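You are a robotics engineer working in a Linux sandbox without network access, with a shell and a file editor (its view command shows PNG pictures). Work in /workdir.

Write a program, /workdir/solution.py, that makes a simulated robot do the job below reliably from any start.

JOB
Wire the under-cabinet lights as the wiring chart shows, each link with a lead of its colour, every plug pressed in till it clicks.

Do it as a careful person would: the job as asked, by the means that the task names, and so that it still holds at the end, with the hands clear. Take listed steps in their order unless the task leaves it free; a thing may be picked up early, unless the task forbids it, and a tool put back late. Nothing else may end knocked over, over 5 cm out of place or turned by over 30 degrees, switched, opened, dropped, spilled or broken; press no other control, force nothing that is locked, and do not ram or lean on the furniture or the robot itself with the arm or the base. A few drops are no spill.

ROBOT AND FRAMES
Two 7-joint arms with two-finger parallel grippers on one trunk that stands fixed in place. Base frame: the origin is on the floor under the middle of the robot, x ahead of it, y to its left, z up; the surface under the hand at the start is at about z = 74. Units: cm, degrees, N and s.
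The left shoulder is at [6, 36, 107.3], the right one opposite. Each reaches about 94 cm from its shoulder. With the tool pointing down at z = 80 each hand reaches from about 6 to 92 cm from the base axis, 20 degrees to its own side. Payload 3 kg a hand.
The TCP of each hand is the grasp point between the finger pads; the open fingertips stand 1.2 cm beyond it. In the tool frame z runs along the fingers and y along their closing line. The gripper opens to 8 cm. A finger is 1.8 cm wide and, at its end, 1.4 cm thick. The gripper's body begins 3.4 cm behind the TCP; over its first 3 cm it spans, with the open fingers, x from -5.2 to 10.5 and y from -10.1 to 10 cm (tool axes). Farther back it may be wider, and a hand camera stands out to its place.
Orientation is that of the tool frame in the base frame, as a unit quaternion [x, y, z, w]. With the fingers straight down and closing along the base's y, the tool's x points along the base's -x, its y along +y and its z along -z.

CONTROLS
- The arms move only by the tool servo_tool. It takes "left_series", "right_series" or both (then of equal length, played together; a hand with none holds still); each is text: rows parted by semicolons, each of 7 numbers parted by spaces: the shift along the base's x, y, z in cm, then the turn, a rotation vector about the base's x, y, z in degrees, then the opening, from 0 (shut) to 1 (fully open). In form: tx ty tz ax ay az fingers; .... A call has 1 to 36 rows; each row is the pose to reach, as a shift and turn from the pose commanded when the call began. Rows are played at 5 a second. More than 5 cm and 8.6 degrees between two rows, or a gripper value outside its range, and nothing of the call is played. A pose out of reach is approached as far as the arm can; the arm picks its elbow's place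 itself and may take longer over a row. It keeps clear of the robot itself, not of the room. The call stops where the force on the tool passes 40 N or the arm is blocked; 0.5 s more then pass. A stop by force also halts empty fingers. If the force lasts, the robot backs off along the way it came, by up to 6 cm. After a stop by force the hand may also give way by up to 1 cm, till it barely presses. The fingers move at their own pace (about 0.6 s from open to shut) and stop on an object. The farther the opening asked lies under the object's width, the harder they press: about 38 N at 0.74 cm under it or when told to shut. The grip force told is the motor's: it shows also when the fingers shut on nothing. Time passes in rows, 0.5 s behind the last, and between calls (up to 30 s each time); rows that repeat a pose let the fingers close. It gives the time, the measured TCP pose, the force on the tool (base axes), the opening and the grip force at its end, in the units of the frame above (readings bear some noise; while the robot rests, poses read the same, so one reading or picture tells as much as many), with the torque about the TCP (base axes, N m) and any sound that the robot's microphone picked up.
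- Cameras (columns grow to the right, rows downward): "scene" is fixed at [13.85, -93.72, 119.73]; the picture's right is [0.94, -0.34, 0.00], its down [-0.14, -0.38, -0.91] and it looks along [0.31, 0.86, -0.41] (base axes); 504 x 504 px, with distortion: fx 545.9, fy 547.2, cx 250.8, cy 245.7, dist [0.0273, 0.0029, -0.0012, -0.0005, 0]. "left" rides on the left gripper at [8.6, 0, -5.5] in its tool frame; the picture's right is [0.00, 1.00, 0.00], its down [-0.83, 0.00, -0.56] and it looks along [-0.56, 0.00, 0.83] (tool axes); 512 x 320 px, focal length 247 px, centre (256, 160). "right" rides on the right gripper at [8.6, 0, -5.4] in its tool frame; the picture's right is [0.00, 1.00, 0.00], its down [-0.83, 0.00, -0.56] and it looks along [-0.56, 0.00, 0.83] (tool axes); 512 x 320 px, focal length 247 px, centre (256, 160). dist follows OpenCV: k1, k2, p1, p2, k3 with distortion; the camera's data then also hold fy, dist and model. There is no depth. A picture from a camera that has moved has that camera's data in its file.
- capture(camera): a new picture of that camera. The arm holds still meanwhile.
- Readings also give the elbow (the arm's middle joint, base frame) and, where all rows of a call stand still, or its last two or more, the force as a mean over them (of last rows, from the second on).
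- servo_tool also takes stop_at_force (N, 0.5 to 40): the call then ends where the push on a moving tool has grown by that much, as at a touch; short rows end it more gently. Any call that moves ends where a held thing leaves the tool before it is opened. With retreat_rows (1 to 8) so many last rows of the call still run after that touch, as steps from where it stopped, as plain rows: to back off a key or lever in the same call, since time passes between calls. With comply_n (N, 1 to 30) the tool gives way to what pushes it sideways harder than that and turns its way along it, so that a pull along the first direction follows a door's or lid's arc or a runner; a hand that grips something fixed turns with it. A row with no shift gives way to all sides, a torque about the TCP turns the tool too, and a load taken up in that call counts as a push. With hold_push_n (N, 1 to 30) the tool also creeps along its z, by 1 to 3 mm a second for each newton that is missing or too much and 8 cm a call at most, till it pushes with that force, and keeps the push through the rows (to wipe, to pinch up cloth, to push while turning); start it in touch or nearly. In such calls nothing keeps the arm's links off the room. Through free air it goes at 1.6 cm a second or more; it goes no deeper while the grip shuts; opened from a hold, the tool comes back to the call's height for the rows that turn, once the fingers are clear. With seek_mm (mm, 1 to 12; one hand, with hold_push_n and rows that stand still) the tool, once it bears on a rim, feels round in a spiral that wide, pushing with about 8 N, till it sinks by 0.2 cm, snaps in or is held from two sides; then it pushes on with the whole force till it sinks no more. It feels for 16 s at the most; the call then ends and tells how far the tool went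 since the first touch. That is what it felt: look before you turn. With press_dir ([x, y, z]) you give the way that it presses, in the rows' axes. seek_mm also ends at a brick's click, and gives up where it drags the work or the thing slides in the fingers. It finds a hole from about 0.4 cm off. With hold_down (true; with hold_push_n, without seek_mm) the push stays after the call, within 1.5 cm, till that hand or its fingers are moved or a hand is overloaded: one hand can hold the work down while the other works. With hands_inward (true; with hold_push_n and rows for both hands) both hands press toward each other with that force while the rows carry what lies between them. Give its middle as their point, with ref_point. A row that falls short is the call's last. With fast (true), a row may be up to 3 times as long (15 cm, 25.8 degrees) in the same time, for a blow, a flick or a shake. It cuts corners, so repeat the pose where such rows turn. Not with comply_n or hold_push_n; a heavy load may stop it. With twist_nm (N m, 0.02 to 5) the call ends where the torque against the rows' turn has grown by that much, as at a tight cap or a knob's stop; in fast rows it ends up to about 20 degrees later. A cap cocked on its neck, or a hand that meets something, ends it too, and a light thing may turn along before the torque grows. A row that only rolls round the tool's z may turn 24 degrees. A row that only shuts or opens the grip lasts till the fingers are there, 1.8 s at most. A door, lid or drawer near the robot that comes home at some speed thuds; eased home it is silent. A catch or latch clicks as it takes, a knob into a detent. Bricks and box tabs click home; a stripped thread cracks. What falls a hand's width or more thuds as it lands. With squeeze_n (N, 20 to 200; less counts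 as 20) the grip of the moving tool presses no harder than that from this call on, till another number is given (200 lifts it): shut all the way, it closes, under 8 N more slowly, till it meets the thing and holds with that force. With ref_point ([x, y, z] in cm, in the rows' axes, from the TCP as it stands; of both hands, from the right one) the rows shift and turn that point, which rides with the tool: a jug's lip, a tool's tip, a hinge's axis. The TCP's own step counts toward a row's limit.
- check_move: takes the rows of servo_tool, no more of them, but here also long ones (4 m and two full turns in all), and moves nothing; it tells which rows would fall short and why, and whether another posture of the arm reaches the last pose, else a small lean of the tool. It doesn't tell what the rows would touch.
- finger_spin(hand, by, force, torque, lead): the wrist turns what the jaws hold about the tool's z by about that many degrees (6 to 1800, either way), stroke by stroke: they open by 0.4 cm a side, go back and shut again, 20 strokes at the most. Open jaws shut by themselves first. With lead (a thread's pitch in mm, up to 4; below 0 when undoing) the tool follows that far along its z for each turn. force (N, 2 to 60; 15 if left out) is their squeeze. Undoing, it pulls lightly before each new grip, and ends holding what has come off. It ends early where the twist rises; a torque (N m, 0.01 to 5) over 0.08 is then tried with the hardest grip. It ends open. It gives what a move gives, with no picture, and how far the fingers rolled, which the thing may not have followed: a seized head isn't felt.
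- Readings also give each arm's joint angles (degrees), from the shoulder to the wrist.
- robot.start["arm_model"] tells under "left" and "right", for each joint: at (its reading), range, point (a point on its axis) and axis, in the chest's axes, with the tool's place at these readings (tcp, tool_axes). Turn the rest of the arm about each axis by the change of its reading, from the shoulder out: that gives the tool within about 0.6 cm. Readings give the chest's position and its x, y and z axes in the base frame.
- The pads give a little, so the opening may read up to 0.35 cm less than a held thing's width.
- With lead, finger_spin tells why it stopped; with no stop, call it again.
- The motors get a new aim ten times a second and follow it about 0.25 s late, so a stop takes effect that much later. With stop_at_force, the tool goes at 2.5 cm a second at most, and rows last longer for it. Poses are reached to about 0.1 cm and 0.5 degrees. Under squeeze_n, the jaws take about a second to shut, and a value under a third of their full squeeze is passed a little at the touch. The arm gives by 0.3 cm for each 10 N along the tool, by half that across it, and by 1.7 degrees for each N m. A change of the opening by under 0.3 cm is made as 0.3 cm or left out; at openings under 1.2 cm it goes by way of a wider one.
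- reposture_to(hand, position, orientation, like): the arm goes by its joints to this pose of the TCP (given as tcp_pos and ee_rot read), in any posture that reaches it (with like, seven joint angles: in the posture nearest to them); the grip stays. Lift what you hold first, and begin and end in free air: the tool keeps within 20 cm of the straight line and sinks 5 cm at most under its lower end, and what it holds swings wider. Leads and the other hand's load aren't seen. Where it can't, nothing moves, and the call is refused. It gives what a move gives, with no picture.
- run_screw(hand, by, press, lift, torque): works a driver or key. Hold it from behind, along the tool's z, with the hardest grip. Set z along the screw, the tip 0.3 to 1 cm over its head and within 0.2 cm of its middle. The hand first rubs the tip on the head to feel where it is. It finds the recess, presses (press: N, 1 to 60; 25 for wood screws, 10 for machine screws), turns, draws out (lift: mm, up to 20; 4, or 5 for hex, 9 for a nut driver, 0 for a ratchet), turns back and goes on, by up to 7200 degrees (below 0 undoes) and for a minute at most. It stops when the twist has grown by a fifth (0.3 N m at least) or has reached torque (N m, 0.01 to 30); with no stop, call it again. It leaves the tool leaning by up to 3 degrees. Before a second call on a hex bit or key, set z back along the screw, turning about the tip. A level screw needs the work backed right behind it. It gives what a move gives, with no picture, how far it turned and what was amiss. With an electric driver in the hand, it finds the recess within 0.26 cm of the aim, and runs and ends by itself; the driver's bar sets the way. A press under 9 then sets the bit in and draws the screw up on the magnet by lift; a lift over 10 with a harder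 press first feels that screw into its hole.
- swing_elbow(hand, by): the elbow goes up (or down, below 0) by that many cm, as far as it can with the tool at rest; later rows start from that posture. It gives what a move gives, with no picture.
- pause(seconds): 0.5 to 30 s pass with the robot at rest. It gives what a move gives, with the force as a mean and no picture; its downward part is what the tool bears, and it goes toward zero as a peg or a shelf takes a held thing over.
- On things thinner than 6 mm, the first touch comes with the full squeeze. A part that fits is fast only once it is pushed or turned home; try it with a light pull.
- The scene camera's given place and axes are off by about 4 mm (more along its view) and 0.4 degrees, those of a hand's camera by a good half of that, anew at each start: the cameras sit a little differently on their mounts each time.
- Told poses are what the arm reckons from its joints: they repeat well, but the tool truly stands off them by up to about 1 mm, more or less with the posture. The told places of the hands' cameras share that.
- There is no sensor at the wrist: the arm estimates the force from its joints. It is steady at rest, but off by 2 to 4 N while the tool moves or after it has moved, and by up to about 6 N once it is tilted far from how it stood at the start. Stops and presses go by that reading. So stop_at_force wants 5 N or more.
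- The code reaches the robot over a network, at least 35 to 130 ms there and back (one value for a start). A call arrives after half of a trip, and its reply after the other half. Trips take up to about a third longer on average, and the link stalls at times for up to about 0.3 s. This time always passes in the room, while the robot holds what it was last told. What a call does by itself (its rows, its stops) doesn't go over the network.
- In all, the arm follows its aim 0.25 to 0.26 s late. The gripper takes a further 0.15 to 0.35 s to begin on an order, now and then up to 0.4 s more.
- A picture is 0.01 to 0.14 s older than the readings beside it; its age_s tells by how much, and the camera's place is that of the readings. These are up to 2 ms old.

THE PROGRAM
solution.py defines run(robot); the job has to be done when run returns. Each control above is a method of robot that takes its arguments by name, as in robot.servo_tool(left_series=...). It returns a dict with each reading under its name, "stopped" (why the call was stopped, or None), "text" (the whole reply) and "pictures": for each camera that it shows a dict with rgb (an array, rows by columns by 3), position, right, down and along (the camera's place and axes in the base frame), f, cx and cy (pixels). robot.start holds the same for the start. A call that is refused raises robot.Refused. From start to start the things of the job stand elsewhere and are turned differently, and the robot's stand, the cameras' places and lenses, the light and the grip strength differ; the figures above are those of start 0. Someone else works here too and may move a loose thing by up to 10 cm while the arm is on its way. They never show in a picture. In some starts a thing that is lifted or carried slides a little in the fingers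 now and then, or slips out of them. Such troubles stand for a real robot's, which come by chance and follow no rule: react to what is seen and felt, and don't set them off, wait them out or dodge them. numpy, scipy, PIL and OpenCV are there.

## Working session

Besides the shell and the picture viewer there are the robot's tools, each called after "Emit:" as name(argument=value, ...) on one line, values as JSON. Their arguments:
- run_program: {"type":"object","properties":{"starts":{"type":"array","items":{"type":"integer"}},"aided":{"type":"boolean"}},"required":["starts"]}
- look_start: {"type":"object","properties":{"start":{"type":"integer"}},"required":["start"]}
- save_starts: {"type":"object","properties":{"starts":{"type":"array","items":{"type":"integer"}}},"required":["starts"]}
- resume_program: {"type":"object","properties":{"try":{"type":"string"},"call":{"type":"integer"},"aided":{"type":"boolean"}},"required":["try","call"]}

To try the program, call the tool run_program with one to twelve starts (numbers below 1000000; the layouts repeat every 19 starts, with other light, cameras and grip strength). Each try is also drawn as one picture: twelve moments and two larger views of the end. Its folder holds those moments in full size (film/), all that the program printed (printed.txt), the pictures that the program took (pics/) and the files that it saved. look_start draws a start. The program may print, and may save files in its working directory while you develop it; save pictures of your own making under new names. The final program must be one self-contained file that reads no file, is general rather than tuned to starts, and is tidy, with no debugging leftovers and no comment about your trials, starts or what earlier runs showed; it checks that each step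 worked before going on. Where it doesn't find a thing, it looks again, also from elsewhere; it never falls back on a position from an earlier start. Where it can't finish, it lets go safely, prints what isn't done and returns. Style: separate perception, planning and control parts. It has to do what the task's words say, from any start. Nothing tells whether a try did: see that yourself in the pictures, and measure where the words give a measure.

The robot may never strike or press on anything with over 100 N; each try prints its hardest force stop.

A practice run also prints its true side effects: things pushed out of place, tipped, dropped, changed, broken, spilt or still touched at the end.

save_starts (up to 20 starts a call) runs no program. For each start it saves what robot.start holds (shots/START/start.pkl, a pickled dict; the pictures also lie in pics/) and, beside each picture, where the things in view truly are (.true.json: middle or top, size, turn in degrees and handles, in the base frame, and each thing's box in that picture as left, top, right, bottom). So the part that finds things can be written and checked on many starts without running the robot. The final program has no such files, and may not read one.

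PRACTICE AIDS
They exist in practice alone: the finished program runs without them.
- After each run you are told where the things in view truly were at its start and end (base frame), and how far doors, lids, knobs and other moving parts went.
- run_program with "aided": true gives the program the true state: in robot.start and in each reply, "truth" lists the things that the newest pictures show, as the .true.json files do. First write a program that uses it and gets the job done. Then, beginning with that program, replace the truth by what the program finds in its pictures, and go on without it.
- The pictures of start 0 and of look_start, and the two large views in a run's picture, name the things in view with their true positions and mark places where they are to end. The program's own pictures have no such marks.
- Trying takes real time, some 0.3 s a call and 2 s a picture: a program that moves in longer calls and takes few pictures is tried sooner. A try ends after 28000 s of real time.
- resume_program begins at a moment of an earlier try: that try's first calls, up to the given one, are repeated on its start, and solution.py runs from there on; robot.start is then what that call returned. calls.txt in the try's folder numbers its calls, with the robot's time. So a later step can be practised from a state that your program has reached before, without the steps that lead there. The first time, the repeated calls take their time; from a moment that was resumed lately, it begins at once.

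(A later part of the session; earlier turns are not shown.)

```bash
cd /workdir && sed -n 420,460p dev/p4_job.py && cat dev/p2_plan.py
```

```text
        note("=====", link, self.failures[colour])
        try:
            if taken:
                empty = link[2] if taken[0] == link[1] else link[1]
                self.finish_link(colour, taken[0], empty, RESTS.get(empty, ()))
            else:
                self.begin_link(colour, link[1])
        except Setback as setback:
            self.survey_due = True
            note("SETBACK", setback)
            dev_scene(self.rig)
        self.inspection_due |= self.rig.sounds.count("pop") > pops
        self.failures[colour] = 0 if len(self.seated) > before else self.failures[colour] + 1

    def work(self):
        try:
            self.locate_board()
            for _ in range(self.STEPS):
                if self.inspection_due or not self.next_link():
                    self.inspect()
                if not self.next_link():
                    break
                self.advance(self.next_link())
        except Setback as setback:
            print(setback)
        for hand in HANDS:
            try:
                self.park(hand)
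            except Setback as setback:
                print(setback)
        for colour, first, second in self.open_links():
            print(f"Not done: the {colour} link between {first} and {second}.")


def run(robot):
    Wiring(robot).work()

# ======================================================================================================
# Planning
# ======================================================================================================

CAMERA_IN_TOOL, CAMERA_PITCH = np.array([8.6, 0.0, -5.45]), 56.0
GATE_Z, LOOSE_CARRY_Z, TETHERED_CARRY_Z = TABLE_Z + 32.0, TABLE_Z + 22.0, TABLE_Z + 16.0
GRIP_BACK, OVER_SOCKET, NEAREST_LIFT_X = 3.1, 1.8, 39.0
FACE_OFFSET, EDGE_OFFSET = 0.93, 0.55
FULL_WIDTH, APPROACH_WIDTH, RELEASE_WIDTH = 8.0, 2.9, 2.2
INFEASIBLE = 1e3

# Places (board frame) that a tethered plug from the hub's far side passes on its way to a socket. Coming straight over
# the hub, the hand would drive the cord's slack ahead of it and under the plug; from the side, it keeps it behind.
DETOURS = {
    "sink IN": ((0.9, -4.4, 17.0), (10.9, -3.4, 17.0), (10.9, 6.9, 16.0)),
    "range IN": ((0.9, 3.5, 17.0), (10.9, 2.5, 17.0), (10.9, -6.9, 16.0)),
}

# Sockets in which a plug bound for the back row may stand, to be gripped anew more steeply than it could be on the table.
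RESTS = {"sink IN": ("hub IN", "hub 3"), "range IN": ("hub 3", "hub 1")}


def crowding(gap, least, ample):
    """The cost of a gap: nothing when it is ample, infeasible under the least."""
    return (1 - ramp(gap, least, ample)) ** 2 + INFEASIBLE * (gap < least)


def edge_points(boxes, spacing):
    """Points along the edges of boxes."""
    points = []
    for low, high in boxes:
        for a, b in itertools.combinations(box_corners(low, high), 2):
            if np.count_nonzero(a != b) == 1:
                points.append(np.linspace(a, b, 1 + int(np.ceil(np.linalg.norm(a - b) / spacing))))
    return np.unique(np.round(np.concatenate(points), 2), axis=0)


def cord_between(one, other):
    """The likely run of the cord between two plugs: a smooth curve of the cord's length."""
    a, b, share = one.at(RELIEF_END), other.at(RELIEF_END), np.linspace(0, 1, 26)[:, None]
    for reach in np.arange(2.0, 18.0, 0.5):
        curve = ((1 - share) ** 3 * a + 3 * share * (1 - share) ** 2 * (a - reach * one.axis)
                 + 3 * share ** 2 * (1 - share) * (b - reach * other.axis) + share ** 3 * b)
        if np.linalg.norm(np.diff(curve, axis=0), axis=1).sum() > CORD_LENGTH - 2:
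            break
    return curve


def tether(seated, free):
    """The likely run of a cord from a seated plug to a free one, which it leaves straight; without its last part."""
    a, apex, share = seated.at(RELIEF_END), free.at(RELIEF_END + 11), np.linspace(0, 1, 13)[:, None]
    curve = (1 - share) ** 2 * a + 2 * share * (1 - share) * (a - 6 * seated.axis) + share ** 2 * apex
    return np.r_[curve, free.at(RELIEF_END + np.arange(10, 5, -1))]


def cord_piece(colour, point, along, board):
    """A piece of cord as if it were a plug, so placed that a grip on that plug takes the cord at this point."""
    axis, height = unit(along * [1, 1, 0]), max(point[2], board.place[2] + 0.55)
    return Plug(colour, np.r_[point[:2], height] + (GRIP_BACK - BODY_MIDDLE) * axis, axis)


def covers(upper, lower):
    """Whether a lead lies on another: where two cross, the cord that its plug holds up runs over the other's loop."""
    legs = np.concatenate([plug.at(np.arange(11.0)) for plug in upper])
    return upper != lower and np.linalg.norm((cord_between(*lower)[4:-4, None] - legs)[..., :2], axis=-1).min() < 1.2


class Obstacles:
    """The table, the board, the chart and seated plugs, which are firm, and loose plugs and cords, which give way."""

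    def __init__(self, board, seated=(), loose=(), cords=()):
        self.board = board
        self.boxes = [standing_box(box) for box in (PLATE, KNOB, *(box for box, _ in DEVICES))]
        corners = np.concatenate([box_corners(*box)[1::2] for box in self.boxes])
        self.firm = np.concatenate([np.c_[to_outer(board.pose, corners), np.zeros(len(corners))],
                                    *map(self._spheres, seated)])
        self.loose = np.concatenate([np.zeros((0, 4)), *map(self._spheres, loose)])
        self.cords = np.concatenate([np.zeros((0, 4))] + [np.c_[cord, np.full(len(cord), CORD_RADIUS)] for cord in cords])

    @staticmethod
    def _spheres(plug):
        return np.c_[plug.at([0.4, 1.5, 2.3, 3.1, 4.3]), [0.3, 0.75, 0.75, 0.75, 0.35]]

    def distance(self, points, boxes):
        """Distance of points from the table, the chart, the next workplace and boxes on the board."""
        local = to_inner(self.board.pose, points).astype(np.float32)
        x, y, z = np.moveaxis(local, -1, 0)
        lean = np.radians(CHART_LEAN)
        chart = np.maximum.reduce([(CHART_FOOT - x) * np.cos(lean) + z * np.sin(lean), z - CHART_TOP,
                                   np.abs(y) - CHART_HALF_WIDTH])
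        distance = np.minimum.reduce([z, chart, box_distance(local, *standing_box(NEIGHBOUR))])
        near = (z < max(high[2] for _, high in boxes) + 12) & (x > -12)
        distance[near] = np.minimum.reduce([distance[near]] + [box_distance(local[near], *box) for box in boxes])
        return distance

    def headroom(self, points):
        """Distance of points from the table, the chart and the room that the board takes with its plugs in."""
        return self.distance(points, [standing_box(PLATE[:4] + (8.5,))])

    def room_around(self, points):
        """Least distance of points from loose plugs and cords."""
        things = np.concatenate([self.loose, self.cords])
        return np.linalg.norm(points[:, None] - things[:, :3], axis=-1).min(initial=20.0)

    @staticmethod
    def _from_hand(poses, width, spheres):
        """Gaps between the hand at poses and those of the spheres that lie near any of them."""
        places = poses[..., :3, 3].reshape(-1, 3)
        spheres = spheres[box_distance(spheres[:, :3], places.min(0), places.max(0)) < 18]
        local = to_inner(poses, spheres[:, :3]).astype(np.float32)
        return np.minimum.reduce([box_distance(local, *box) for box in HAND_BOXES + finger_boxes(width)]) - spheres[:, 3]

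    def clearance(self, poses, width):
        """Least gap between the hand at these poses and the firm things."""
        outline = np.concatenate([edge_points(HAND_BOXES, 1.5), edge_points(finger_boxes(width), 1.2)])
        return np.minimum(self.distance(to_outer(poses, outline), self.boxes).min(-1),
                          self._from_hand(poses, width, self.firm).min(-1, initial=20.0))

    def squeeze(self, poses, width):
        """Least gap between the hand at these poses and the loose plugs."""
        return self._from_hand(poses, width, self.loose).min(-1, initial=20.0)

    def brush(self, poses, width):
        """How much the hand at these poses would push cords and, worse, loose plugs aside."""
        cords, plugs = (np.minimum(self._from_hand(poses, width, spheres) - 0.5, 0)
                        for spheres in (self.cords, self.loose))
        return np.sqrt((cords ** 2).sum(-1) + 25 * (plugs ** 2).sum(-1))


class Arm:
    """The kinematics of one arm, for many postures at once."""

    def __init__(self, model, chest, side):
        self.side, self.zero = side, np.array(model["at"], float)
        self.low, self.high = np.array(model["range"], float).T
        self.points = to_outer(chest, model["point"])
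        self.axes = unit(np.array(model["axis"], float) @ chest[:3, :3].T)
        self.tool = chest @ make_pose(model["tcp"], Rotation.from_matrix(np.array(model["tool_axes"]).T).as_matrix())
        self.shoulders = to_outer(chest, np.array(model["point"][1]) * [[1, 1, 1], [1, -1, 1]])

    def forward(self, joints):
        """The tool's poses, the points and axes of the joints, and the Jacobians (lengths in units of 25 cm)."""
        rotation, shift = np.tile(np.eye(3), (len(joints), 1, 1)), np.zeros((len(joints), 3))
        points, axes = [], []
        for point, axis, angle in zip(self.points, self.axes, np.radians(joints - self.zero).T):
            points.append(rotation @ point + shift)
            axes.append(rotation @ axis)
            cross = np.cross(np.eye(3), axis)
            rotation = rotation @ (np.eye(3) + np.multiply.outer(np.sin(angle), cross)
                                   + np.multiply.outer(1 - np.cos(angle), cross @ cross))
            shift = points[-1] - rotation @ point
        tool, points, axes = make_pose(shift, rotation) @ self.tool, np.stack(points, 1), np.stack(axes, 1)
        return tool, points, axes, np.concatenate([np.cross(axes, tool[:, None, :3, 3] - points) / 25, axes], 2)

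    def solve(self, joints, targets, rounds, centring):
        """Postures near the given ones that reach the targets, drawn a little toward the joints' middles."""
        middle, half = (self.low + self.high) / 2, (self.high - self.low) / 2
        for left in range(rounds, 0, -1):
            tool, _, _, jacobian = self.forward(joints)
            error = np.c_[(targets[:, :3, 3] - tool[:, :3, 3]) / 25,
                          np.radians(rotation_vector(targets[:, :3, :3] @ transposed(tool[:, :3, :3])))]
            error /= np.maximum(1, np.linalg.norm(error, axis=1, keepdims=True) / 0.5)
            wish = -centring * (left > 1) * ((joints - middle) / half) ** 3
            error -= (wish[:, None] @ jacobian)[:, 0]
            weights = np.linalg.solve(transposed(jacobian) @ jacobian + 1e-3 * np.eye(6), error[..., None])
            joints = np.clip(joints + np.degrees(wish + (jacobian @ weights)[..., 0]), self.low, self.high)
        return joints

    def strain(self, joints, targets, obstacles):
        """The cost of postures: for nearness to the joints' ends, to a singularity and to things."""
        tool, points, axes, jacobian = self.forward(joints)
        distance, angle = pose_gap(tool, targets)
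        margin = np.minimum(joints - self.low, self.high - joints)
        dexterity = np.sqrt(np.abs(np.linalg.eigvalsh(transposed(jacobian) @ jacobian)[:, 0]))
        elbow, wrist, bulge = points[:, 3], points[:, 5], -7.5 * self.side * axes[:, 5]
        links = np.stack([tool[:, :3, 3] - back * tool[:, :3, 2] for back in (16, 25)]
                         + [wrist, wrist + bulge, 0.75 * wrist + 0.25 * elbow + 0.7 * bulge,
                            0.4 * wrist + 0.6 * elbow, elbow], 1)
        to_columns = np.min([box_distance(links, top - 40 * UP, top + 10 * UP) for top in self.shoulders], (0, 2))
        gap = np.minimum(obstacles.headroom(links).min(1) - 6.0, to_columns - 16.0)
        return (crowding(margin, 4, 30).sum(1) + 1.5 * crowding(dexterity, 0.08, 0.35) + 1.5 * crowding(gap, 0, 5)
                + INFEASIBLE * ((distance > 0.5) | (angle > 2)))

    def track(self, joints, paths, obstacles):
        """The worst strain on each path (second axis; the first runs along it) when it is begun in these postures."""
        joints = self.solve(joints, paths[0], 2, 0.0)
        cost, alive = np.zeros(len(joints)), np.arange(len(joints))
        for targets in [paths[0], *subdivide(paths, 7.0, 15.0)]:
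            before, joints = joints, self.solve(joints, targets[alive], 3, 0.005)
            whirl = (np.abs(joints - before)[:, :6].max(1) / 40) ** 2
            cost[alive] = np.maximum(cost[alive], self.strain(joints, targets[alive], obstacles) + whirl)
            alive, joints = alive[cost[alive] < INFEASIBLE], joints[cost[alive] < INFEASIBLE]
            if not len(alive):
                break
        return cost

    def postures_for(self, paths, obstacles, random, seeds):
        """For each path the best posture to begin it in, and its cost."""
        count = paths.shape[1]
        paths = np.repeat(paths, seeds, axis=1)
        spread = random.uniform(-1, 1, (count * seeds, 7)) * [70, 40, 70, 40, 160, 40, 150]
        first = self.solve(np.clip([0, 10, 0, 115, 0, 50, -45] + spread, self.low, self.high), paths[0], 30, 0.2)
        cost = self.track(first, paths, obstacles)
        best = cost.reshape(count, seeds).argmin(1) + seeds * np.arange(count)
        return first[best], cost[best]


def viewpoint(target, azimuth, elevation, distance):
    """The tool's pose at which its camera looks at a target; at azimuth 0 it looks from the robot's side."""
    rotation = turn("z", azimuth) @ turn("y", elevation - CAMERA_PITCH) @ DOWN
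    along = turn("z", azimuth) @ turn("y", elevation) @ [1.0, 0.0, 0.0]
    return make_pose(np.asarray(target) - distance * along - rotation @ CAMERA_IN_TOOL, rotation)


def gate_over(poses):
    """Poses high over these, where the arm is free to change its posture."""
    place = poses[..., :3, 3]
    return make_pose(np.stack([np.clip(place[..., 0], 44, 58), place[..., 1], np.maximum(place[..., 2], GATE_Z)], -1),
                     poses[..., :3, :3])


def at_height(poses, height):
    return shifted(poses, np.multiply.outer(height - poses[..., 2, 3], UP))


def grip_pose(slant, offset):
    """The tool in a plug's frame: slanted against the plug (above 0 with the camera on the pin's side)."""
    slant = np.asarray(slant, float)
    return make_pose(np.stack(np.broadcast_arrays(np.sign(slant) * offset, 0.0, -GRIP_BACK), -1), turn("y", -slant))


def leaning(grip, lean):
    """A grip with its plug leant about the tip, so that the hand stands more upright."""
    return make_pose(np.zeros(3), turn("y", lean * np.sign(grip[0, 3]))) @ grip


def toward_plug(tool, grip, distance):
    """A tool's pose, moved square to the plug that it grips, so that the plug comes deeper between the fingers."""
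    return shifted(tool, -distance * np.sign(grip[0, 3]) * (tool @ np.linalg.inv(grip))[:3, 0])


def backed_off(frames, tools, distance):
    """Tool poses drawn back from plugs, half along the fingers and half square to the plug."""
    back = -tools[..., :3, 2]
    square = unit(back - frames[..., :3, 2] * (back * frames[..., :3, 2]).sum(-1, keepdims=True))
    return shifted(tools, distance * unit(back + square))


def airlift(starts, descent, height, long_way):
    """Ways up from poses, across at a height and down through others. Across, the hand may roll the long way round."""
    lifted, staged = at_height(starts, height), at_height(descent[0], height)
    lifted[:, 0, 3] = np.maximum(lifted[:, 0, 3], NEAREST_LIFT_X)
    z0, z1 = lifted[:, :3, 2], staged[:, :3, 2]
    pivot, swing = np.cross(z0, z1), np.degrees(np.arccos(np.clip((z0 * z1).sum(-1), -1, 1)))
    rest = transposed(turn(pivot, swing) @ lifted[:, :3, :3]) @ staged[:, :3, :3]
    roll = np.degrees(np.arctan2(rest[:, 1, 0], rest[:, 0, 0]))
    roll = roll - 360 * np.sign(roll) * long_way
    crossing = [make_pose(lifted[:, :3, 3] * (1 - share) + staged[:, :3, 3] * share,
                          turn(pivot, swing * share) @ lifted[:, :3, :3] @ turn("z", roll * share))
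                for share in np.linspace(0, 1, 7)]
    return np.array([shifted(starts, 2.0 * UP), *crossing, *descent])


@dataclass
class Entry:
    """How an arm begins a path: at a gate, in a posture."""
    hand: str
    gate: np.ndarray
    joints: np.ndarray
    cost: float


@dataclass
class Transfer:
    """A way to take a plug and bring it to a goal."""
    entry: Entry
    plug: Plug
    goal: Plug
    frame: np.ndarray       # the plug's frame, with y the way the fingers close
    grip: np.ndarray        # the tool in that frame
    hover: np.ndarray
    carry: np.ndarray       # the tool's poses after the grasp


def cheapest_first(transfers):
    return sorted(transfers, key=lambda transfer: transfer.entry.cost)


class Planner:
    """Chooses the arm, the grasp, the way and the hand's bearing at the socket."""

    ARCH_BEARING, ARCH_SPAN = 68.0, 7.5

    # Slants of the hand against a plug, with their costs. The cord of a raised plug is apt to catch on the camera.
    LYING_SLANTS = {40: 0.1, 46: 0.2, 55: 0.4, 65: 0.7, 75: 1.3, -58: 0.5, -65: 0.7, -75: 1.3}
    UPRIGHT_SLANTS = {28: 1.0, 34: 0.3, 42: 0.1, 50: 0.0, 60: 0.4, 72: 1.1, -34: 4.0, -50: 3.0, -60: 1.2, -72: 1.5}
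    CORD_SLANTS = {90: 0.0, -90: 0.0, 75: 0.6, -75: 0.6}

    # Leans of a tethered plug as it meets its socket, with their costs: in the back row the hand has to stand steeply.
    LEANS = {0: 0.0, 8: 2.2}

    # A plug that slips kinks its cord, so a tethered one is rather made to land anew than moved at a higher cost.
    FAIR_COST = 6.0

    def __init__(self, arms):
        self.arms, self.random = arms, np.random.default_rng(0)
        self.variety = 0.0      # chance in the costs, so that a new try differs from a failed one

    def chance(self, count):
        return self.variety * self.random.random(count)

    def jitter(self, size):
        return size * self.variety * self.random.uniform(-1, 1)

    def can_follow(self, hand, joints, path, obstacles):
        """Whether the arm, from this posture, keeps clear of things and of its joints' ends on a path."""
        return self.arms[hand].track(np.array([joints], float), np.array(path)[:, None], obstacles)[0] < INFEASIBLE

    def tours(self, hands, poses, obstacles):
        """Ways to begin a round of viewpoints, best first."""
        path = np.array([gate_over(poses[0]), *poses, gate_over(poses[-1])])
        if obstacles.clearance(np.array(subdivide(path, 3.0, 15.0)), FULL_WIDTH).min() < 1.0:
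            return []
        entries = []
        for rank, hand in enumerate(hands):
            joints, cost = self.arms[hand].postures_for(path[:, None], obstacles, self.random, 60)
            entries += [Entry(hand, path[0], joints[0], cost[0] + 0.6 * rank)] * int(cost[0] < INFEASIBLE)
        return sorted(entries, key=lambda entry: entry.cost)

    def grasps(self, plug, obstacles, slants, rolls):
        """The costs, rolls, slants and offsets of the grips that can be had on a plug.

        A grip by two edges is less sure than one by two faces, and has to lie nearer to the middle of the pads.
        """
        roll, slant = np.array(list(itertools.product(rolls, slants)), float).T
        edgewise = np.sin(np.radians(2 * roll)) ** 2
        offset = np.where(edgewise > 0.5, EDGE_OFFSET, FACE_OFFSET)
        frames = plug.frame() @ make_pose(np.zeros(3), turn("z", roll))
        tools = frames @ grip_pose(slant, offset)
        way_in = np.array([backed_off(frames, tools, distance) for distance in (1.5, 3.5, 6.0, 9.0)])
        cost = (crowding(obstacles.clearance(tools, APPROACH_WIDTH), 0.0, 0.8)
                + crowding(obstacles.clearance(way_in, APPROACH_WIDTH).min(0), 0.3, 1.5)
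                + 0.7 * obstacles.brush(np.array([tools, *way_in]), APPROACH_WIDTH).max(0)
                + INFEASIBLE * plug.lying * (obstacles.squeeze(tools, APPROACH_WIDTH) < -0.6)
                + edgewise ** 2 + np.array([slants[key] for key in slant]) + self.chance(len(roll)))
        return list(zip(*(column[cost < INFEASIBLE] for column in (cost, roll, slant, offset))))

    def insertions(self, seated, grip, obstacles):
        """The rolls and frames of a plug in its socket, and their costs for this grip."""
        rolls = np.arange(0, 360, 10.0)
        frames = seated.frame() @ make_pose(np.zeros(3), turn("z", rolls))
        home = frames @ grip
        cost = (crowding(obstacles.clearance(home, RELEASE_WIDTH), 0.2, 1.2)
                + crowding(obstacles.clearance(backed_off(frames, home, 4.0), RELEASE_WIDTH), 0.3, 1.5)
                + 0.15 * obstacles.brush(home, RELEASE_WIDTH)
                + 0.6 * (1 + np.sign(grip[0, 3]) * frames[:, :3, 0] @ obstacles.board.pose[:3, 0]))
        return rolls, frames, cost + self.chance(len(rolls))

    def landing(self, seated, rolls, obstacles, bias, skew):
        """The costs of rolls of a lead's only seated plug, by where its cord arches and lets the other plug land."""
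        front, left = [[-1, 0, 0], [0, 1, 0]] @ (obstacles.board.pose[:3, :3] @ turn("z", skew)).T
        arch = (seated.frame()[:3, :3] @ turn("z", rolls))[:, :, 1]
        places = seated.centre + self.ARCH_SPAN * arch + 1.5 * front
        gaps = np.linalg.norm(places[:, None, :2] - obstacles.loose[:, :2], axis=-1).min(1, initial=10.0)
        return (15 * (arch @ front - np.sin(np.radians(self.ARCH_BEARING))) ** 2 + 1 - ramp(gaps, 1.5, 4.5)
                + np.maximum(bias * arch @ left, 0))

    def transfers(self, plug, socket, at_plug, at_socket, tethered):
        """Ways to bring a plug over a socket, best first. Unless it is tethered, its cord bends toward its y."""
        board, by_grip, options = at_plug.board, {}, []
        seated, bias, skew = board.seated_plug(plug.colour, socket), self.jitter(6), self.jitter(30 * self.variety)
        if plug.lying:
            plug = plug.rolled(90 * round(plug.roll / 90) - plug.roll)
        choices = (self.LYING_SLANTS, range(0, 360, 90)) if plug.lying else (self.UPRIGHT_SLANTS, range(0, 360, 15))
        for (grasp_cost, roll, slant, offset), lean in itertools.product(self.grasps(plug, at_plug, *choices),
                                                                         self.LEANS if tethered else [0]):
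            grip = grip_pose(slant, offset)
            if (slant, offset, lean) not in by_grip:
                by_grip[slant, offset, lean] = self.insertions(seated, leaning(grip, lean), at_socket)
            rolls, ends, cost = by_grip[slant, offset, lean]
            held = roll if offset == EDGE_OFFSET else 90 * round(roll / 90)     # the pads turn the faces their way
            if tethered:
                cost = cost + grasp_cost + self.LEANS[lean] + (pose_gap(plug.frame(roll), ends)[1] / 130) ** 2
            else:
                cost = cost + grasp_cost + self.landing(seated, rolls - held, at_socket, bias, skew)
            options += [(cost[k], plug.rolled(roll - held), seated.rolled(rolls[k] - held), held, grip, leaning(grip, lean))
                        for k in np.argsort(cost)[:12 if plug.lying else 4] if cost[k] < INFEASIBLE]
        if not tethered:
            return self._best_ways(options, self.loose_route(board), (False, True), at_socket)
        return [transfer for transfer in self._best_ways(options, self.tethered_route(plug, socket, board), (False,), at_socket)
                if transfer.entry.cost < self.FAIR_COST + 3 * self.variety]

    def loose_route(self, board):
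        """High enough for the other plug to hang free, down before the board, and in to the socket."""
        run_up = (6 + self.jitter(3)) * board.pose[:3, 0]

        def route(grasp, home, long_way):
            over = shifted(home, (OVER_SOCKET + PIN_END) * UP)
            return airlift(grasp, [shifted(over, -run_up), over], LOOSE_CARRY_Z, long_way)

        return route

    @staticmethod
    def tethered_route(plug, socket, board):
        """No higher than the cord allows, and round the plug's seated mate where it would have to pass over it."""
        detour, y = DETOURS.get(socket, ()), to_inner(board.pose, [plug.centre])[0, 1]
        if detour and abs(y - detour[0][1]) > abs(y - detour[-1][1]):
            detour = ()

        def route(grasp, home, long_way):
            over = shifted(home, (OVER_SOCKET + PIN_END) * UP)
            descent = [make_pose(board.point(place), over[:, :3, :3]) for place in detour] + [over]
            return airlift(grasp, descent, max(TETHERED_CARRY_Z, descent[0][:, 2, 3].max()), long_way)

        return route

    def lay_downs(self, plug, cord, obstacles):
        """Ways to lift a lead by its cord and draw it out in free room, with its plugs trailing toward the board."""
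        board, spots, options = obstacles.board, [], []
        for y in range(-36, 37, 4):
            room = obstacles.room_around(to_outer(board.pose, [(x, y, 0.5) for x in range(-26, -2, 3)]))
            spots.append((4 * (1 - ramp(room, 2, 9)) + abs(y) / 40 + self.chance(1)[0], y))
        for k in (8, 10, 12, 14, 16):
            piece = cord_piece(plug.colour, cord[k], cord[k + 1] - cord[k - 1], board)
            side = np.sign((plug.centre - cord[k]) @ piece.frame()[:3, 1])
            for cost, roll, slant, offset in self.grasps(piece, obstacles, self.CORD_SLANTS, (0, 180)):
                grip = grip_pose(slant, offset)
                for (crowd, y), bearing in itertools.product(sorted(spots)[:3], (-20, 0, 20)):
                    along = board.pose[:3, :3] @ turn("z", bearing) @ [0.0, -side, 0.0]
                    goal = cord_piece(plug.colour, board.point((-25.0, y, 1.0)), along, board)
                    options.append((cost + crowd + abs(k - 12) / 4 + abs(bearing) / 40, piece, goal, roll, grip, grip))

        def route(grasp, home, long_way):
            arc = [shifted(home, back * board.pose[:3, 0] + up * UP) for back, up in ((19, 18), (9, 15), (3, 8), (0, 0))]
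            return airlift(grasp, arc, LOOSE_CARRY_Z, long_way)

        return self._best_ways(options, route, (False, True), obstacles)

    def _best_ways(self, options, route, long_ways, obstacles):
        """Transfers for the cheapest options; where there are few, postures are searched for more widely."""
        options, found = sorted(options, key=lambda option: option[0]), []
        for first, seeds in ((0, 12), (40, 12), (80, 12), (120, 12), (0, 60), (40, 60), (160, 20)):
            if first < len(options) and (len(found) < 6 or found[0].entry.cost > options[first][0] + 1.5 * seeds / 12):
                batch = [option + (way,) for option in options[first:first + 40] for way in long_ways]
                found = cheapest_first(found + self._ways(batch, route, obstacles, seeds))
        return found

    def _ways(self, options, route, obstacles, seeds):
        """The transfers that an arm can follow.

        An option is a cost, a plug, its goal, a roll, the tool in the frames of those two, and a way round.
        """
        cost, plugs, goals, rolls, grips, last_grips, long_way = map(np.array, zip(*options))
        frames, ends = (np.array([plug.frame(roll) for plug, roll in zip(column, rolls)]) for column in (plugs, goals))
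        grasp, home = frames @ grips, ends @ last_grips
        hover, away, carry = backed_off(frames, grasp, 9.0), backed_off(ends, home, 6.0), route(grasp, home, long_way)
        cost = cost + crowding(obstacles.clearance(np.array(subdivide(carry, 3.0, 20.0)), 1.3).min(0), 0.3, 1.5)
        paths = np.array([gate_over(hover), hover, grasp, *carry, home, away, at_height(away, GATE_Z)])
        found = []
        for hand in HANDS:
            joints, strain = self.arms[hand].postures_for(paths, obstacles, self.random, seeds)
            found += [Transfer(Entry(hand, paths[0, k], joints[k], cost[k] + strain[k]), plugs[k], goals[k], frames[k],
                               grips[k], hover[k], carry[:, k]) for k in np.flatnonzero(cost + strain < INFEASIBLE)]
        return found
```

```bash
cd /workdir && cat dev/p0_model.py dev/rec.py dev/hook.py dev/resume.py dev/tr.py dev/vv.py
```

```text
"""Wire the under-cabinet lights: six leads, each plugged into the two sockets that the chart names.

Parts: the model of the things, perception, planning, control, and the job that ties them together.
Lengths are in cm, angles in degrees, and poses are 4 x 4 matrices in the base frame.
"""
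import itertools
import re
from dataclasses import dataclass

import cv2
import numpy as np
from scipy import ndimage
from scipy.optimize import least_squares
from scipy.spatial.transform import Rotation

# ======================================================================================================
# Model: the chart, the board, a lead and the hand
# ======================================================================================================

HANDS = ("left", "right")
SIDE = {"left": 1.0, "right": -1.0}
TABLE_Z = 74.0
UP = np.array([0.0, 0.0, 1.0])

# The chart's links. The first socket of each is in the front row; the crowded hub is served first.
LINKS = (
    ("white", "hub 2", "range IN"),
    ("white", "hub 1", "sink IN"),
    ("white", "hub 3", "nook IN"),
    ("red", "dimmer OUT", "hub IN"),
    ("black", "driver OUT", "dimmer IN"),
    ("blue", "corner IN", "range OUT"),
)
COLOURS = ("white", "red", "black", "blue")

# Board frame: origin on the table under the middle of the front edge, x to the back, y to the left.
SOCKETS = {
    "driver OUT": (3.85, 27.44, 4.8),
    "dimmer IN": (3.85, 20.28, 4.4),
    "dimmer OUT": (3.85, 13.68, 4.4),
    "hub IN": (3.85, 5.85, 4.4),
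    "hub 1": (3.85, 1.65, 4.4),
    "hub 2": (3.85, -2.52, 4.4),
    "hub 3": (3.85, -6.70, 4.4),
    "nook IN": (3.85, -15.18, 3.8),
    "corner IN": (3.85, -29.12, 3.8),
    "sink IN": (11.85, 6.96, 3.8),
    "range IN": (11.85, -6.94, 3.8),
    "range OUT": (11.85, -32.88, 3.8),
}
PLAIN_SOCKETS = ("dimmer IN", "dimmer OUT", "nook IN", "corner IN", "sink IN", "range IN", "range OUT")

# Boxes (x from, x to, y from, y to, top) with their shade.
PLATE = (0.0, 16.6, -40.0, 40.0, 1.6)
DEVICES = (
    ((1.05, 5.75, 25.5, 29.9, 4.8), "dark"),
    ((1.05, 5.75, 29.9, 37.2, 4.8), "mixed"),
    ((1.05, 5.55, 12.05, 21.8, 4.4), "light"),
    ((1.05, 5.55, -8.8, 8.0, 4.4), "dark"),
    ((1.6, 5.1, -16.6, -13.8, 3.8), "light"),
    ((0.7, 6.3, -22.5, -16.9, 3.8), "light"),
    ((1.6, 5.1, -30.5, -27.8, 3.8), "light"),
    ((0.7, 6.3, -36.4, -30.8, 3.8), "light"),
    ((9.5, 13.1, 5.2, 34.7, 3.8), "light"),
    ((9.5, 13.1, -34.7, -5.2, 3.8), "light"),
    ((15.1, 16.7, -40.0, 40.0, 4.5), "dark"),
)
WORKTOP = (-29.0, -0.5, -54.0, 54.0, 1.5)      # the room before the board in which loose plugs lie
KNOB = (2.7, 5.1, 15.7, 18.2, 4.9)
NEIGHBOUR = (-28.0, 30.0, -120.0, -54.0, 9.0)   # the next workplace on the bench, with its parts
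CHART_FOOT, CHART_LEAN, CHART_TOP, CHART_HALF_WIDTH = 17.5, 31.0, 27.5, 32.0

# A plug, measured back from its tip, and its cord.
PIN_END, BODY_END, RELIEF_END = 1.0, 3.6, 4.8
BODY_MIDDLE = (PIN_END + BODY_END) / 2
BODY_HALF, CORD_RADIUS, CORD_LENGTH, PLUG_SPACING = 0.65, 0.23, 25.0, 4.5

# Boxes of the hand in the tool frame (lower corner, upper corner).
HAND_BOXES = (
    ((-2.5, -10.1, -5.5), (2.5, 10.1, -3.4)),
    ((-3.2, -10.1, -12.6), (3.2, 10.1, -5.5)),
    ((-5.25, -1.7, -8.2), (-2.0, 1.7, -4.6)),
    ((7.6, -1.2, -7.4), (10.5, 1.2, -4.9)),
    ((3.2, -0.5, -10.0), (8.4, 0.5, -7.2)),
)


def finger_boxes(width):
    """Boxes of both fingers in the tool frame at this opening."""
    half = width / 2
    one = (((-0.9, half, -1.0), (0.9, half + 1.45, 1.2)), ((-1.05, half + 0.3, -3.4), (1.05, half + 2.6, -1.0)))
    other = tuple(((a[0], -b[1], a[2]), (b[0], -a[1], b[2])) for a, b in one)
    return one + other


# ======================================================================================================
# Geometry
# ======================================================================================================

def unit(v):
    v = np.asarray(v, float)
    return v / np.maximum(np.linalg.norm(v, axis=-1, keepdims=True), 1e-9)


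def turn(axis, degrees):
    """Rotation matrices about an axis, given as a letter or as vectors."""
    axis = np.eye(3)["xyz".index(axis)] if isinstance(axis, str) else unit(axis)
    vectors = axis * np.radians(np.asarray(degrees, float))[..., None]
    return Rotation.from_rotvec(vectors.reshape(-1, 3)).as_matrix().reshape(vectors.shape + (3,))


def rotation_vector(matrices):
    """Rotation vectors, in degrees."""
    vectors = Rotation.from_matrix(matrices.reshape(-1, 3, 3)).as_rotvec(degrees=True)
    return vectors.reshape(matrices.shape[:-1])


def transposed(matrices):
    return np.swapaxes(matrices, -1, -2)


def make_pose(position, rotation):
    position, rotation = np.asarray(position, float), np.asarray(rotation, float)
    pose = np.zeros(np.broadcast_shapes(position.shape[:-1], rotation.shape[:-2]) + (4, 4))
    pose[..., :3, :3], pose[..., :3, 3], pose[..., 3, 3] = rotation, position, 1.0
    return pose


def shifted(pose, by):
    return make_pose(pose[..., :3, 3] + by, pose[..., :3, :3])


def to_outer(pose, points):
    """Points given in the frame of a pose, in the frame that the pose is given in."""
    return np.asarray(points, float) @ transposed(pose[..., :3, :3]) + pose[..., None, :3, 3]


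def to_inner(pose, points):
    return (np.asarray(points, float) - pose[..., None, :3, 3]) @ pose[..., :3, :3]


def pose_gap(a, b):
    """Distance and angle between poses."""
    cosine = ((a[..., :3, :3] * b[..., :3, :3]).sum((-1, -2)) - 1) / 2
    return np.linalg.norm(a[..., :3, 3] - b[..., :3, 3], axis=-1), np.degrees(np.arccos(np.clip(cosine, -1, 1)))


def blend(a, b, share):
    """The pose at a share of the straight way from a to b."""
    vector = rotation_vector(b[..., :3, :3] @ transposed(a[..., :3, :3]))
    rotation = turn(vector, np.linalg.norm(vector, axis=-1) * share) @ a[..., :3, :3]
    return make_pose(a[..., :3, 3] * (1 - share) + b[..., :3, 3] * share, rotation)


def subdivide(poses, step, angle):
    """Poses along a path (first axis), without its start, at most a step and an angle apart."""
    fine = []
    for a, b in zip(poses[:-1], poses[1:]):
        distance, rotation = pose_gap(a, b)
        count = int(max(1, np.ceil(max(np.max(distance) / step, np.max(rotation) / angle))))
        fine += [blend(a, b, (k + 1) / count) for k in range(count)]
    return fine


def box_corners(low, high):
    return np.array(list(itertools.product(*zip(low, high))), float)


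def box_distance(points, low, high):
    """Signed distance of points from a box."""
    gap = np.maximum(np.asarray(low, points.dtype) - points, points - np.asarray(high, points.dtype))
    return np.sqrt((np.maximum(gap, 0) ** 2).sum(-1)) + np.minimum(gap.max(-1), 0)


def standing_box(box):
    """Lower and upper corner of a box that stands on the table."""
    return (box[0], box[2], 0.0), (box[1], box[3], box[4])


def across(axis):
    """Two directions square to an axis; the second is level."""
    level = unit(np.cross(UP, axis) + [0.0, 1e-6, 0.0])
    return np.cross(level, axis), level


DOWN = np.diag([-1.0, 1.0, -1.0])


@dataclass(eq=False)
class Plug:
    """A plug: the middle of its body, the direction to its tip, and how far it is rolled from level."""
    colour: str
    centre: np.ndarray
    axis: np.ndarray
    roll: float = 0.0
    score: float = 1.0

    def frame(self, roll=0.0):
        """The frame at the tip: z along the plug, y square to a face, or rolled on by an angle."""
        return make_pose(self.at(0), np.c_[np.array(across(self.axis)).T, self.axis] @ turn("z", self.roll + roll))

    def with_pose(self, centre, axis, roll):
        """This plug moved a little, and rolled on by an angle."""
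        face, (steep, level) = self.frame(roll)[:3, 1], across(axis)
        return Plug(self.colour, centre, axis, np.degrees(np.arctan2(-face @ steep, face @ level)), self.score)

    def rolled(self, angle):
        return Plug(self.colour, self.centre, self.axis, self.roll + angle, self.score)

    def facing(self, direction, step=90.0):
        """This plug, rolled by whole steps so that its frame's y looks most nearly in a direction."""
        x, y, _ = direction @ self.frame()[:3, :3]
        return self.rolled(step * np.round(np.degrees(np.arctan2(-x, y)) / step))

    def gap(self, other):
        return np.linalg.norm(self.centre - other.centre)

    def at(self, back):
        """Points on the axis, measured back from the tip."""
        return self.centre + np.multiply.outer(BODY_MIDDLE - np.asarray(back, float), self.axis)

    @property
    def lying(self):
        return abs(self.axis[2]) < 0.14 and self.centre[2] < TABLE_Z + BODY_HALF + 0.35


class Board:
    """The board with the devices, at a pose."""

    def __init__(self, x, y, z, yaw):
        self.place = np.array([x, y, z, yaw], float)
        self.pose = make_pose([x, y, z], turn("z", yaw))

    def point(self, local):
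        return to_outer(self.pose, [local])[0]

    def socket(self, name):
        return self.point(SOCKETS[name])

    def seated_plug(self, colour, name):
        return Plug(colour, self.socket(name) + (BODY_MIDDLE - PIN_END) * UP, -UP)


# ---- development recorder (never part of the final program)
import pickle as _pk, time as _tm
class Rec:
    def __init__(s,robot):
        s._r=robot; s.start=robot.start; s.Refused=robot.Refused; s.log=[]; s.f=open('trace.txt','w'); s.t0=_tm.time(); s.truth=robot.start.get('truth'); s.n=0; s.st={k:v for k,v in robot.start.items() if k not in('pictures','text','arm_model')}
    def note(s,*a): print(*a,file=s.f,flush=True)
    def __getattr__(s,name):
        fn=getattr(s._r,name)
        def call(**kw):
            short={k:(('%d rows'%(v.count(';')+1)) if k.endswith('_series') else (np.round(v,1).tolist() if isinstance(v,list) else v)) for k,v in kw.items()}
            try: o=fn(**kw)
            except s.Refused as e:
                s.note('  REFUSED',name,short,e); raise
            s.n+=1; s.st.update({k:v for k,v in o.items() if k not in('pictures','text','truth')})
            h=kw.get('hand') or kw.get('camera') or ('left' if 'left_series' in kw else 'right')
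            if o.get('truth'): s.truth=o['truth']
            extra=[l for l in o['text'].split('\n') if l.startswith(('heard','the ')) or name=='check_move']
            if name=='check_move': s.note('  %d'%s.n,name,short,o['text'][:300].replace('\n',' | '))
            elif name=='capture': s.note('  %d'%s.n,name,h,'#%d'%len(s.log))
            else: s.note('  %d'%s.n,name,short,'t=%.0f/%.0f'%(o['time_s'],_tm.time()-s.t0),o.get(h+'_tcp_pos'),'w',o.get(h+'_gripper_width'),'F',o.get(h+'_contact_force'),'q',np.round(o.get(h+'_joint angles',[0])).astype(int).tolist(),'STOP '+o['stopped'] if o.get('stopped') else '',*extra)
            if o.get('truth') and name!='check_move':
                R=Rotation.from_quat(s.st[h+'_ee_rot']).as_matrix() if h!='scene' else None
                for t in o['truth']:
                    if R is not None and 'plug' in t['name'] and np.linalg.norm(np.array(t['centre'])-s.st[h+'_tcp_pos'])<5:
                        e=(np.array(t['centre'])-s.st[h+'_tcp_pos'])@R; ti,ya=np.radians([t.get('tilt',0),t.get('yaw',0)+90])
                        a=np.array([np.sin(ti)*np.cos(ya),np.sin(ti)*np.sin(ya),-np.cos(ti)])@R
                        s.note('    near',t['centre'],'yaw',t.get('yaw'),'tilt',t.get('tilt'),'in tool',e.round(2))
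            if name=='capture':
                p=dict(o['pictures'][kw['camera']]); 
                s.log.append((str(s.n),kw['camera'],p,dict(s.st,truth=o.get('truth'))))
            return o
        return call
    def save(s):
        for e in s.log:
            if not isinstance(e[2]['rgb'],bytes): e[2]['rgb']=cv2.imencode('.png',np.asarray(e[2]['rgb']))[1].tobytes()
        _pk.dump(s.log,open('log.pkl','wb'))
_run=run
def run(robot):
    global note,note_truth,dev_view,dev_scene
    np.set_printoptions(precision=2,suppress=True,linewidth=250)
    rec=Rec(robot); note=rec.note
    def note_truth(p):
        T=[t for t in (rec.truth or []) if 'plug' in t['name']]
        if T:
            t=min(T,key=lambda t:np.linalg.norm(p.at(2.4)-t['centre']))
            note('truth',t['name'],t['centre'],'yaw',t.get('yaw'),'tilt',t.get('tilt'),'| err',p.at(2.4)-t['centre'],'mine az %.0f tilt %.0f'%(np.degrees(np.arctan2(p.axis[1],p.axis[0])),np.degrees(np.arccos(-p.axis[2]))))
    def dev_view(rig,h): rig.view(h)
    def dev_scene(rig): rig.call('capture',camera='scene')
    try: _run(rec)
    except Exception:
        import traceback; note(traceback.format_exc()); print(traceback.format_exc()[-600:])
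    finally: rec.save()
def restore(robot,run,seated=()):
    s=_pk.load(open('/workdir/shots/0/start.pkl','rb'))
    for k in s:
        if k not in robot.start and k!='truth': robot.start[k]=s[k]
    w=Wiring(robot); line=[l for l in open(f'/workdir/runs/{run}/trace.txt') if l.startswith('board [')][-1]
    w.board=Board(*map(float,re.search(r'board \[(.*?)\]',line)[1].split()))
    for h in HANDS: w.rig.mounts[h][:]=eval(re.search(h+r"': array\((\[.*?\])",line)[1])
    for col,sock,roll in seated: w.seated[sock]=w.board.seated_plug(col,sock).rolled(roll)
    for h in HANDS:
        if abs(w.rig.pose(h)[1,3])>58: w.parked.add(h)
    return w
def carry_on(robot,run,seated,steps=60):
    w=restore(robot,run)
    for col,sock,y in seated: w.seated[sock]=w.board.seated_plug(col,sock).facing(np.array([y[0],y[1],0.]),1.0)
    w.survey_due=True; w.locate_board=lambda:None; w.STEPS=steps
    return w
import sys,re
# compact trace: python dev/tr.py RUN [from_call] [to_call]
lo=int(sys.argv[2]) if len(sys.argv)>2 else 0; hi=int(sys.argv[3]) if len(sys.argv)>3 else 1e9
n=0; cap=None; prev=''
for l in open(f'/workdir/runs/{sys.argv[1]}/trace.txt'):
    l=l.rstrip(); m=re.match(r'  (\d+) ',l)
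    if m: n=int(m.group(1))
    c=re.search(r'capture \w+ #(\d+)',l)
    if c: cap=c.group(1)
    if lo<=n<=hi:
        if not m:
            if not l.startswith(('inspect','loose')) or 'all' in sys.argv: print(f'[{n} #{cap}]',l[:230])
        elif "stop_at_force': 8" in prev and "4 rows'}" in l: print(f'[{n}] closed w',re.search(r' w (\S+)',l).group(1))
        elif ('STOP' in l and 'seek_mm' not in l) or 'leant' in l or 'pop' in l or 'thud' in l or 'fall short' in l: print(f'[{n}]',re.sub(r'; the commanded.*?one','',l[l.find('STOP') if 'STOP' in l else l.find('}'):])[:170])
    prev=l
exec(open('/workdir/dev/load.py').read())
L=loadlog(sys.argv[1]); idx=[i for i in eval(sys.argv[2]) if i<len(L)]; sc=float(sys.argv[4]) if len(sys.argv)>4 else 1
ims=[]
for i in idx:
    im=L[i][2]['rgb'][:,:,::-1]
    im=np.ascontiguousarray(im if L[i][1]=='scene' else im[::-1,::-1]); im=cv2.resize(im,None,fx=sc,fy=sc,interpolation=cv2.INTER_AREA if sc<1 else cv2.INTER_CUBIC)
    cv2.putText(im,f'#{i} {L[i][1][0]} c{L[i][0]}',(4,im.shape[0]-6),0,0.5,(0,255,255),1); ims.append(im)
cv2.imwrite('/workdir/tmp/v.png',mont(ims,int(sys.argv[3]) if len(sys.argv)>3 else 4)); print(len(L))
```

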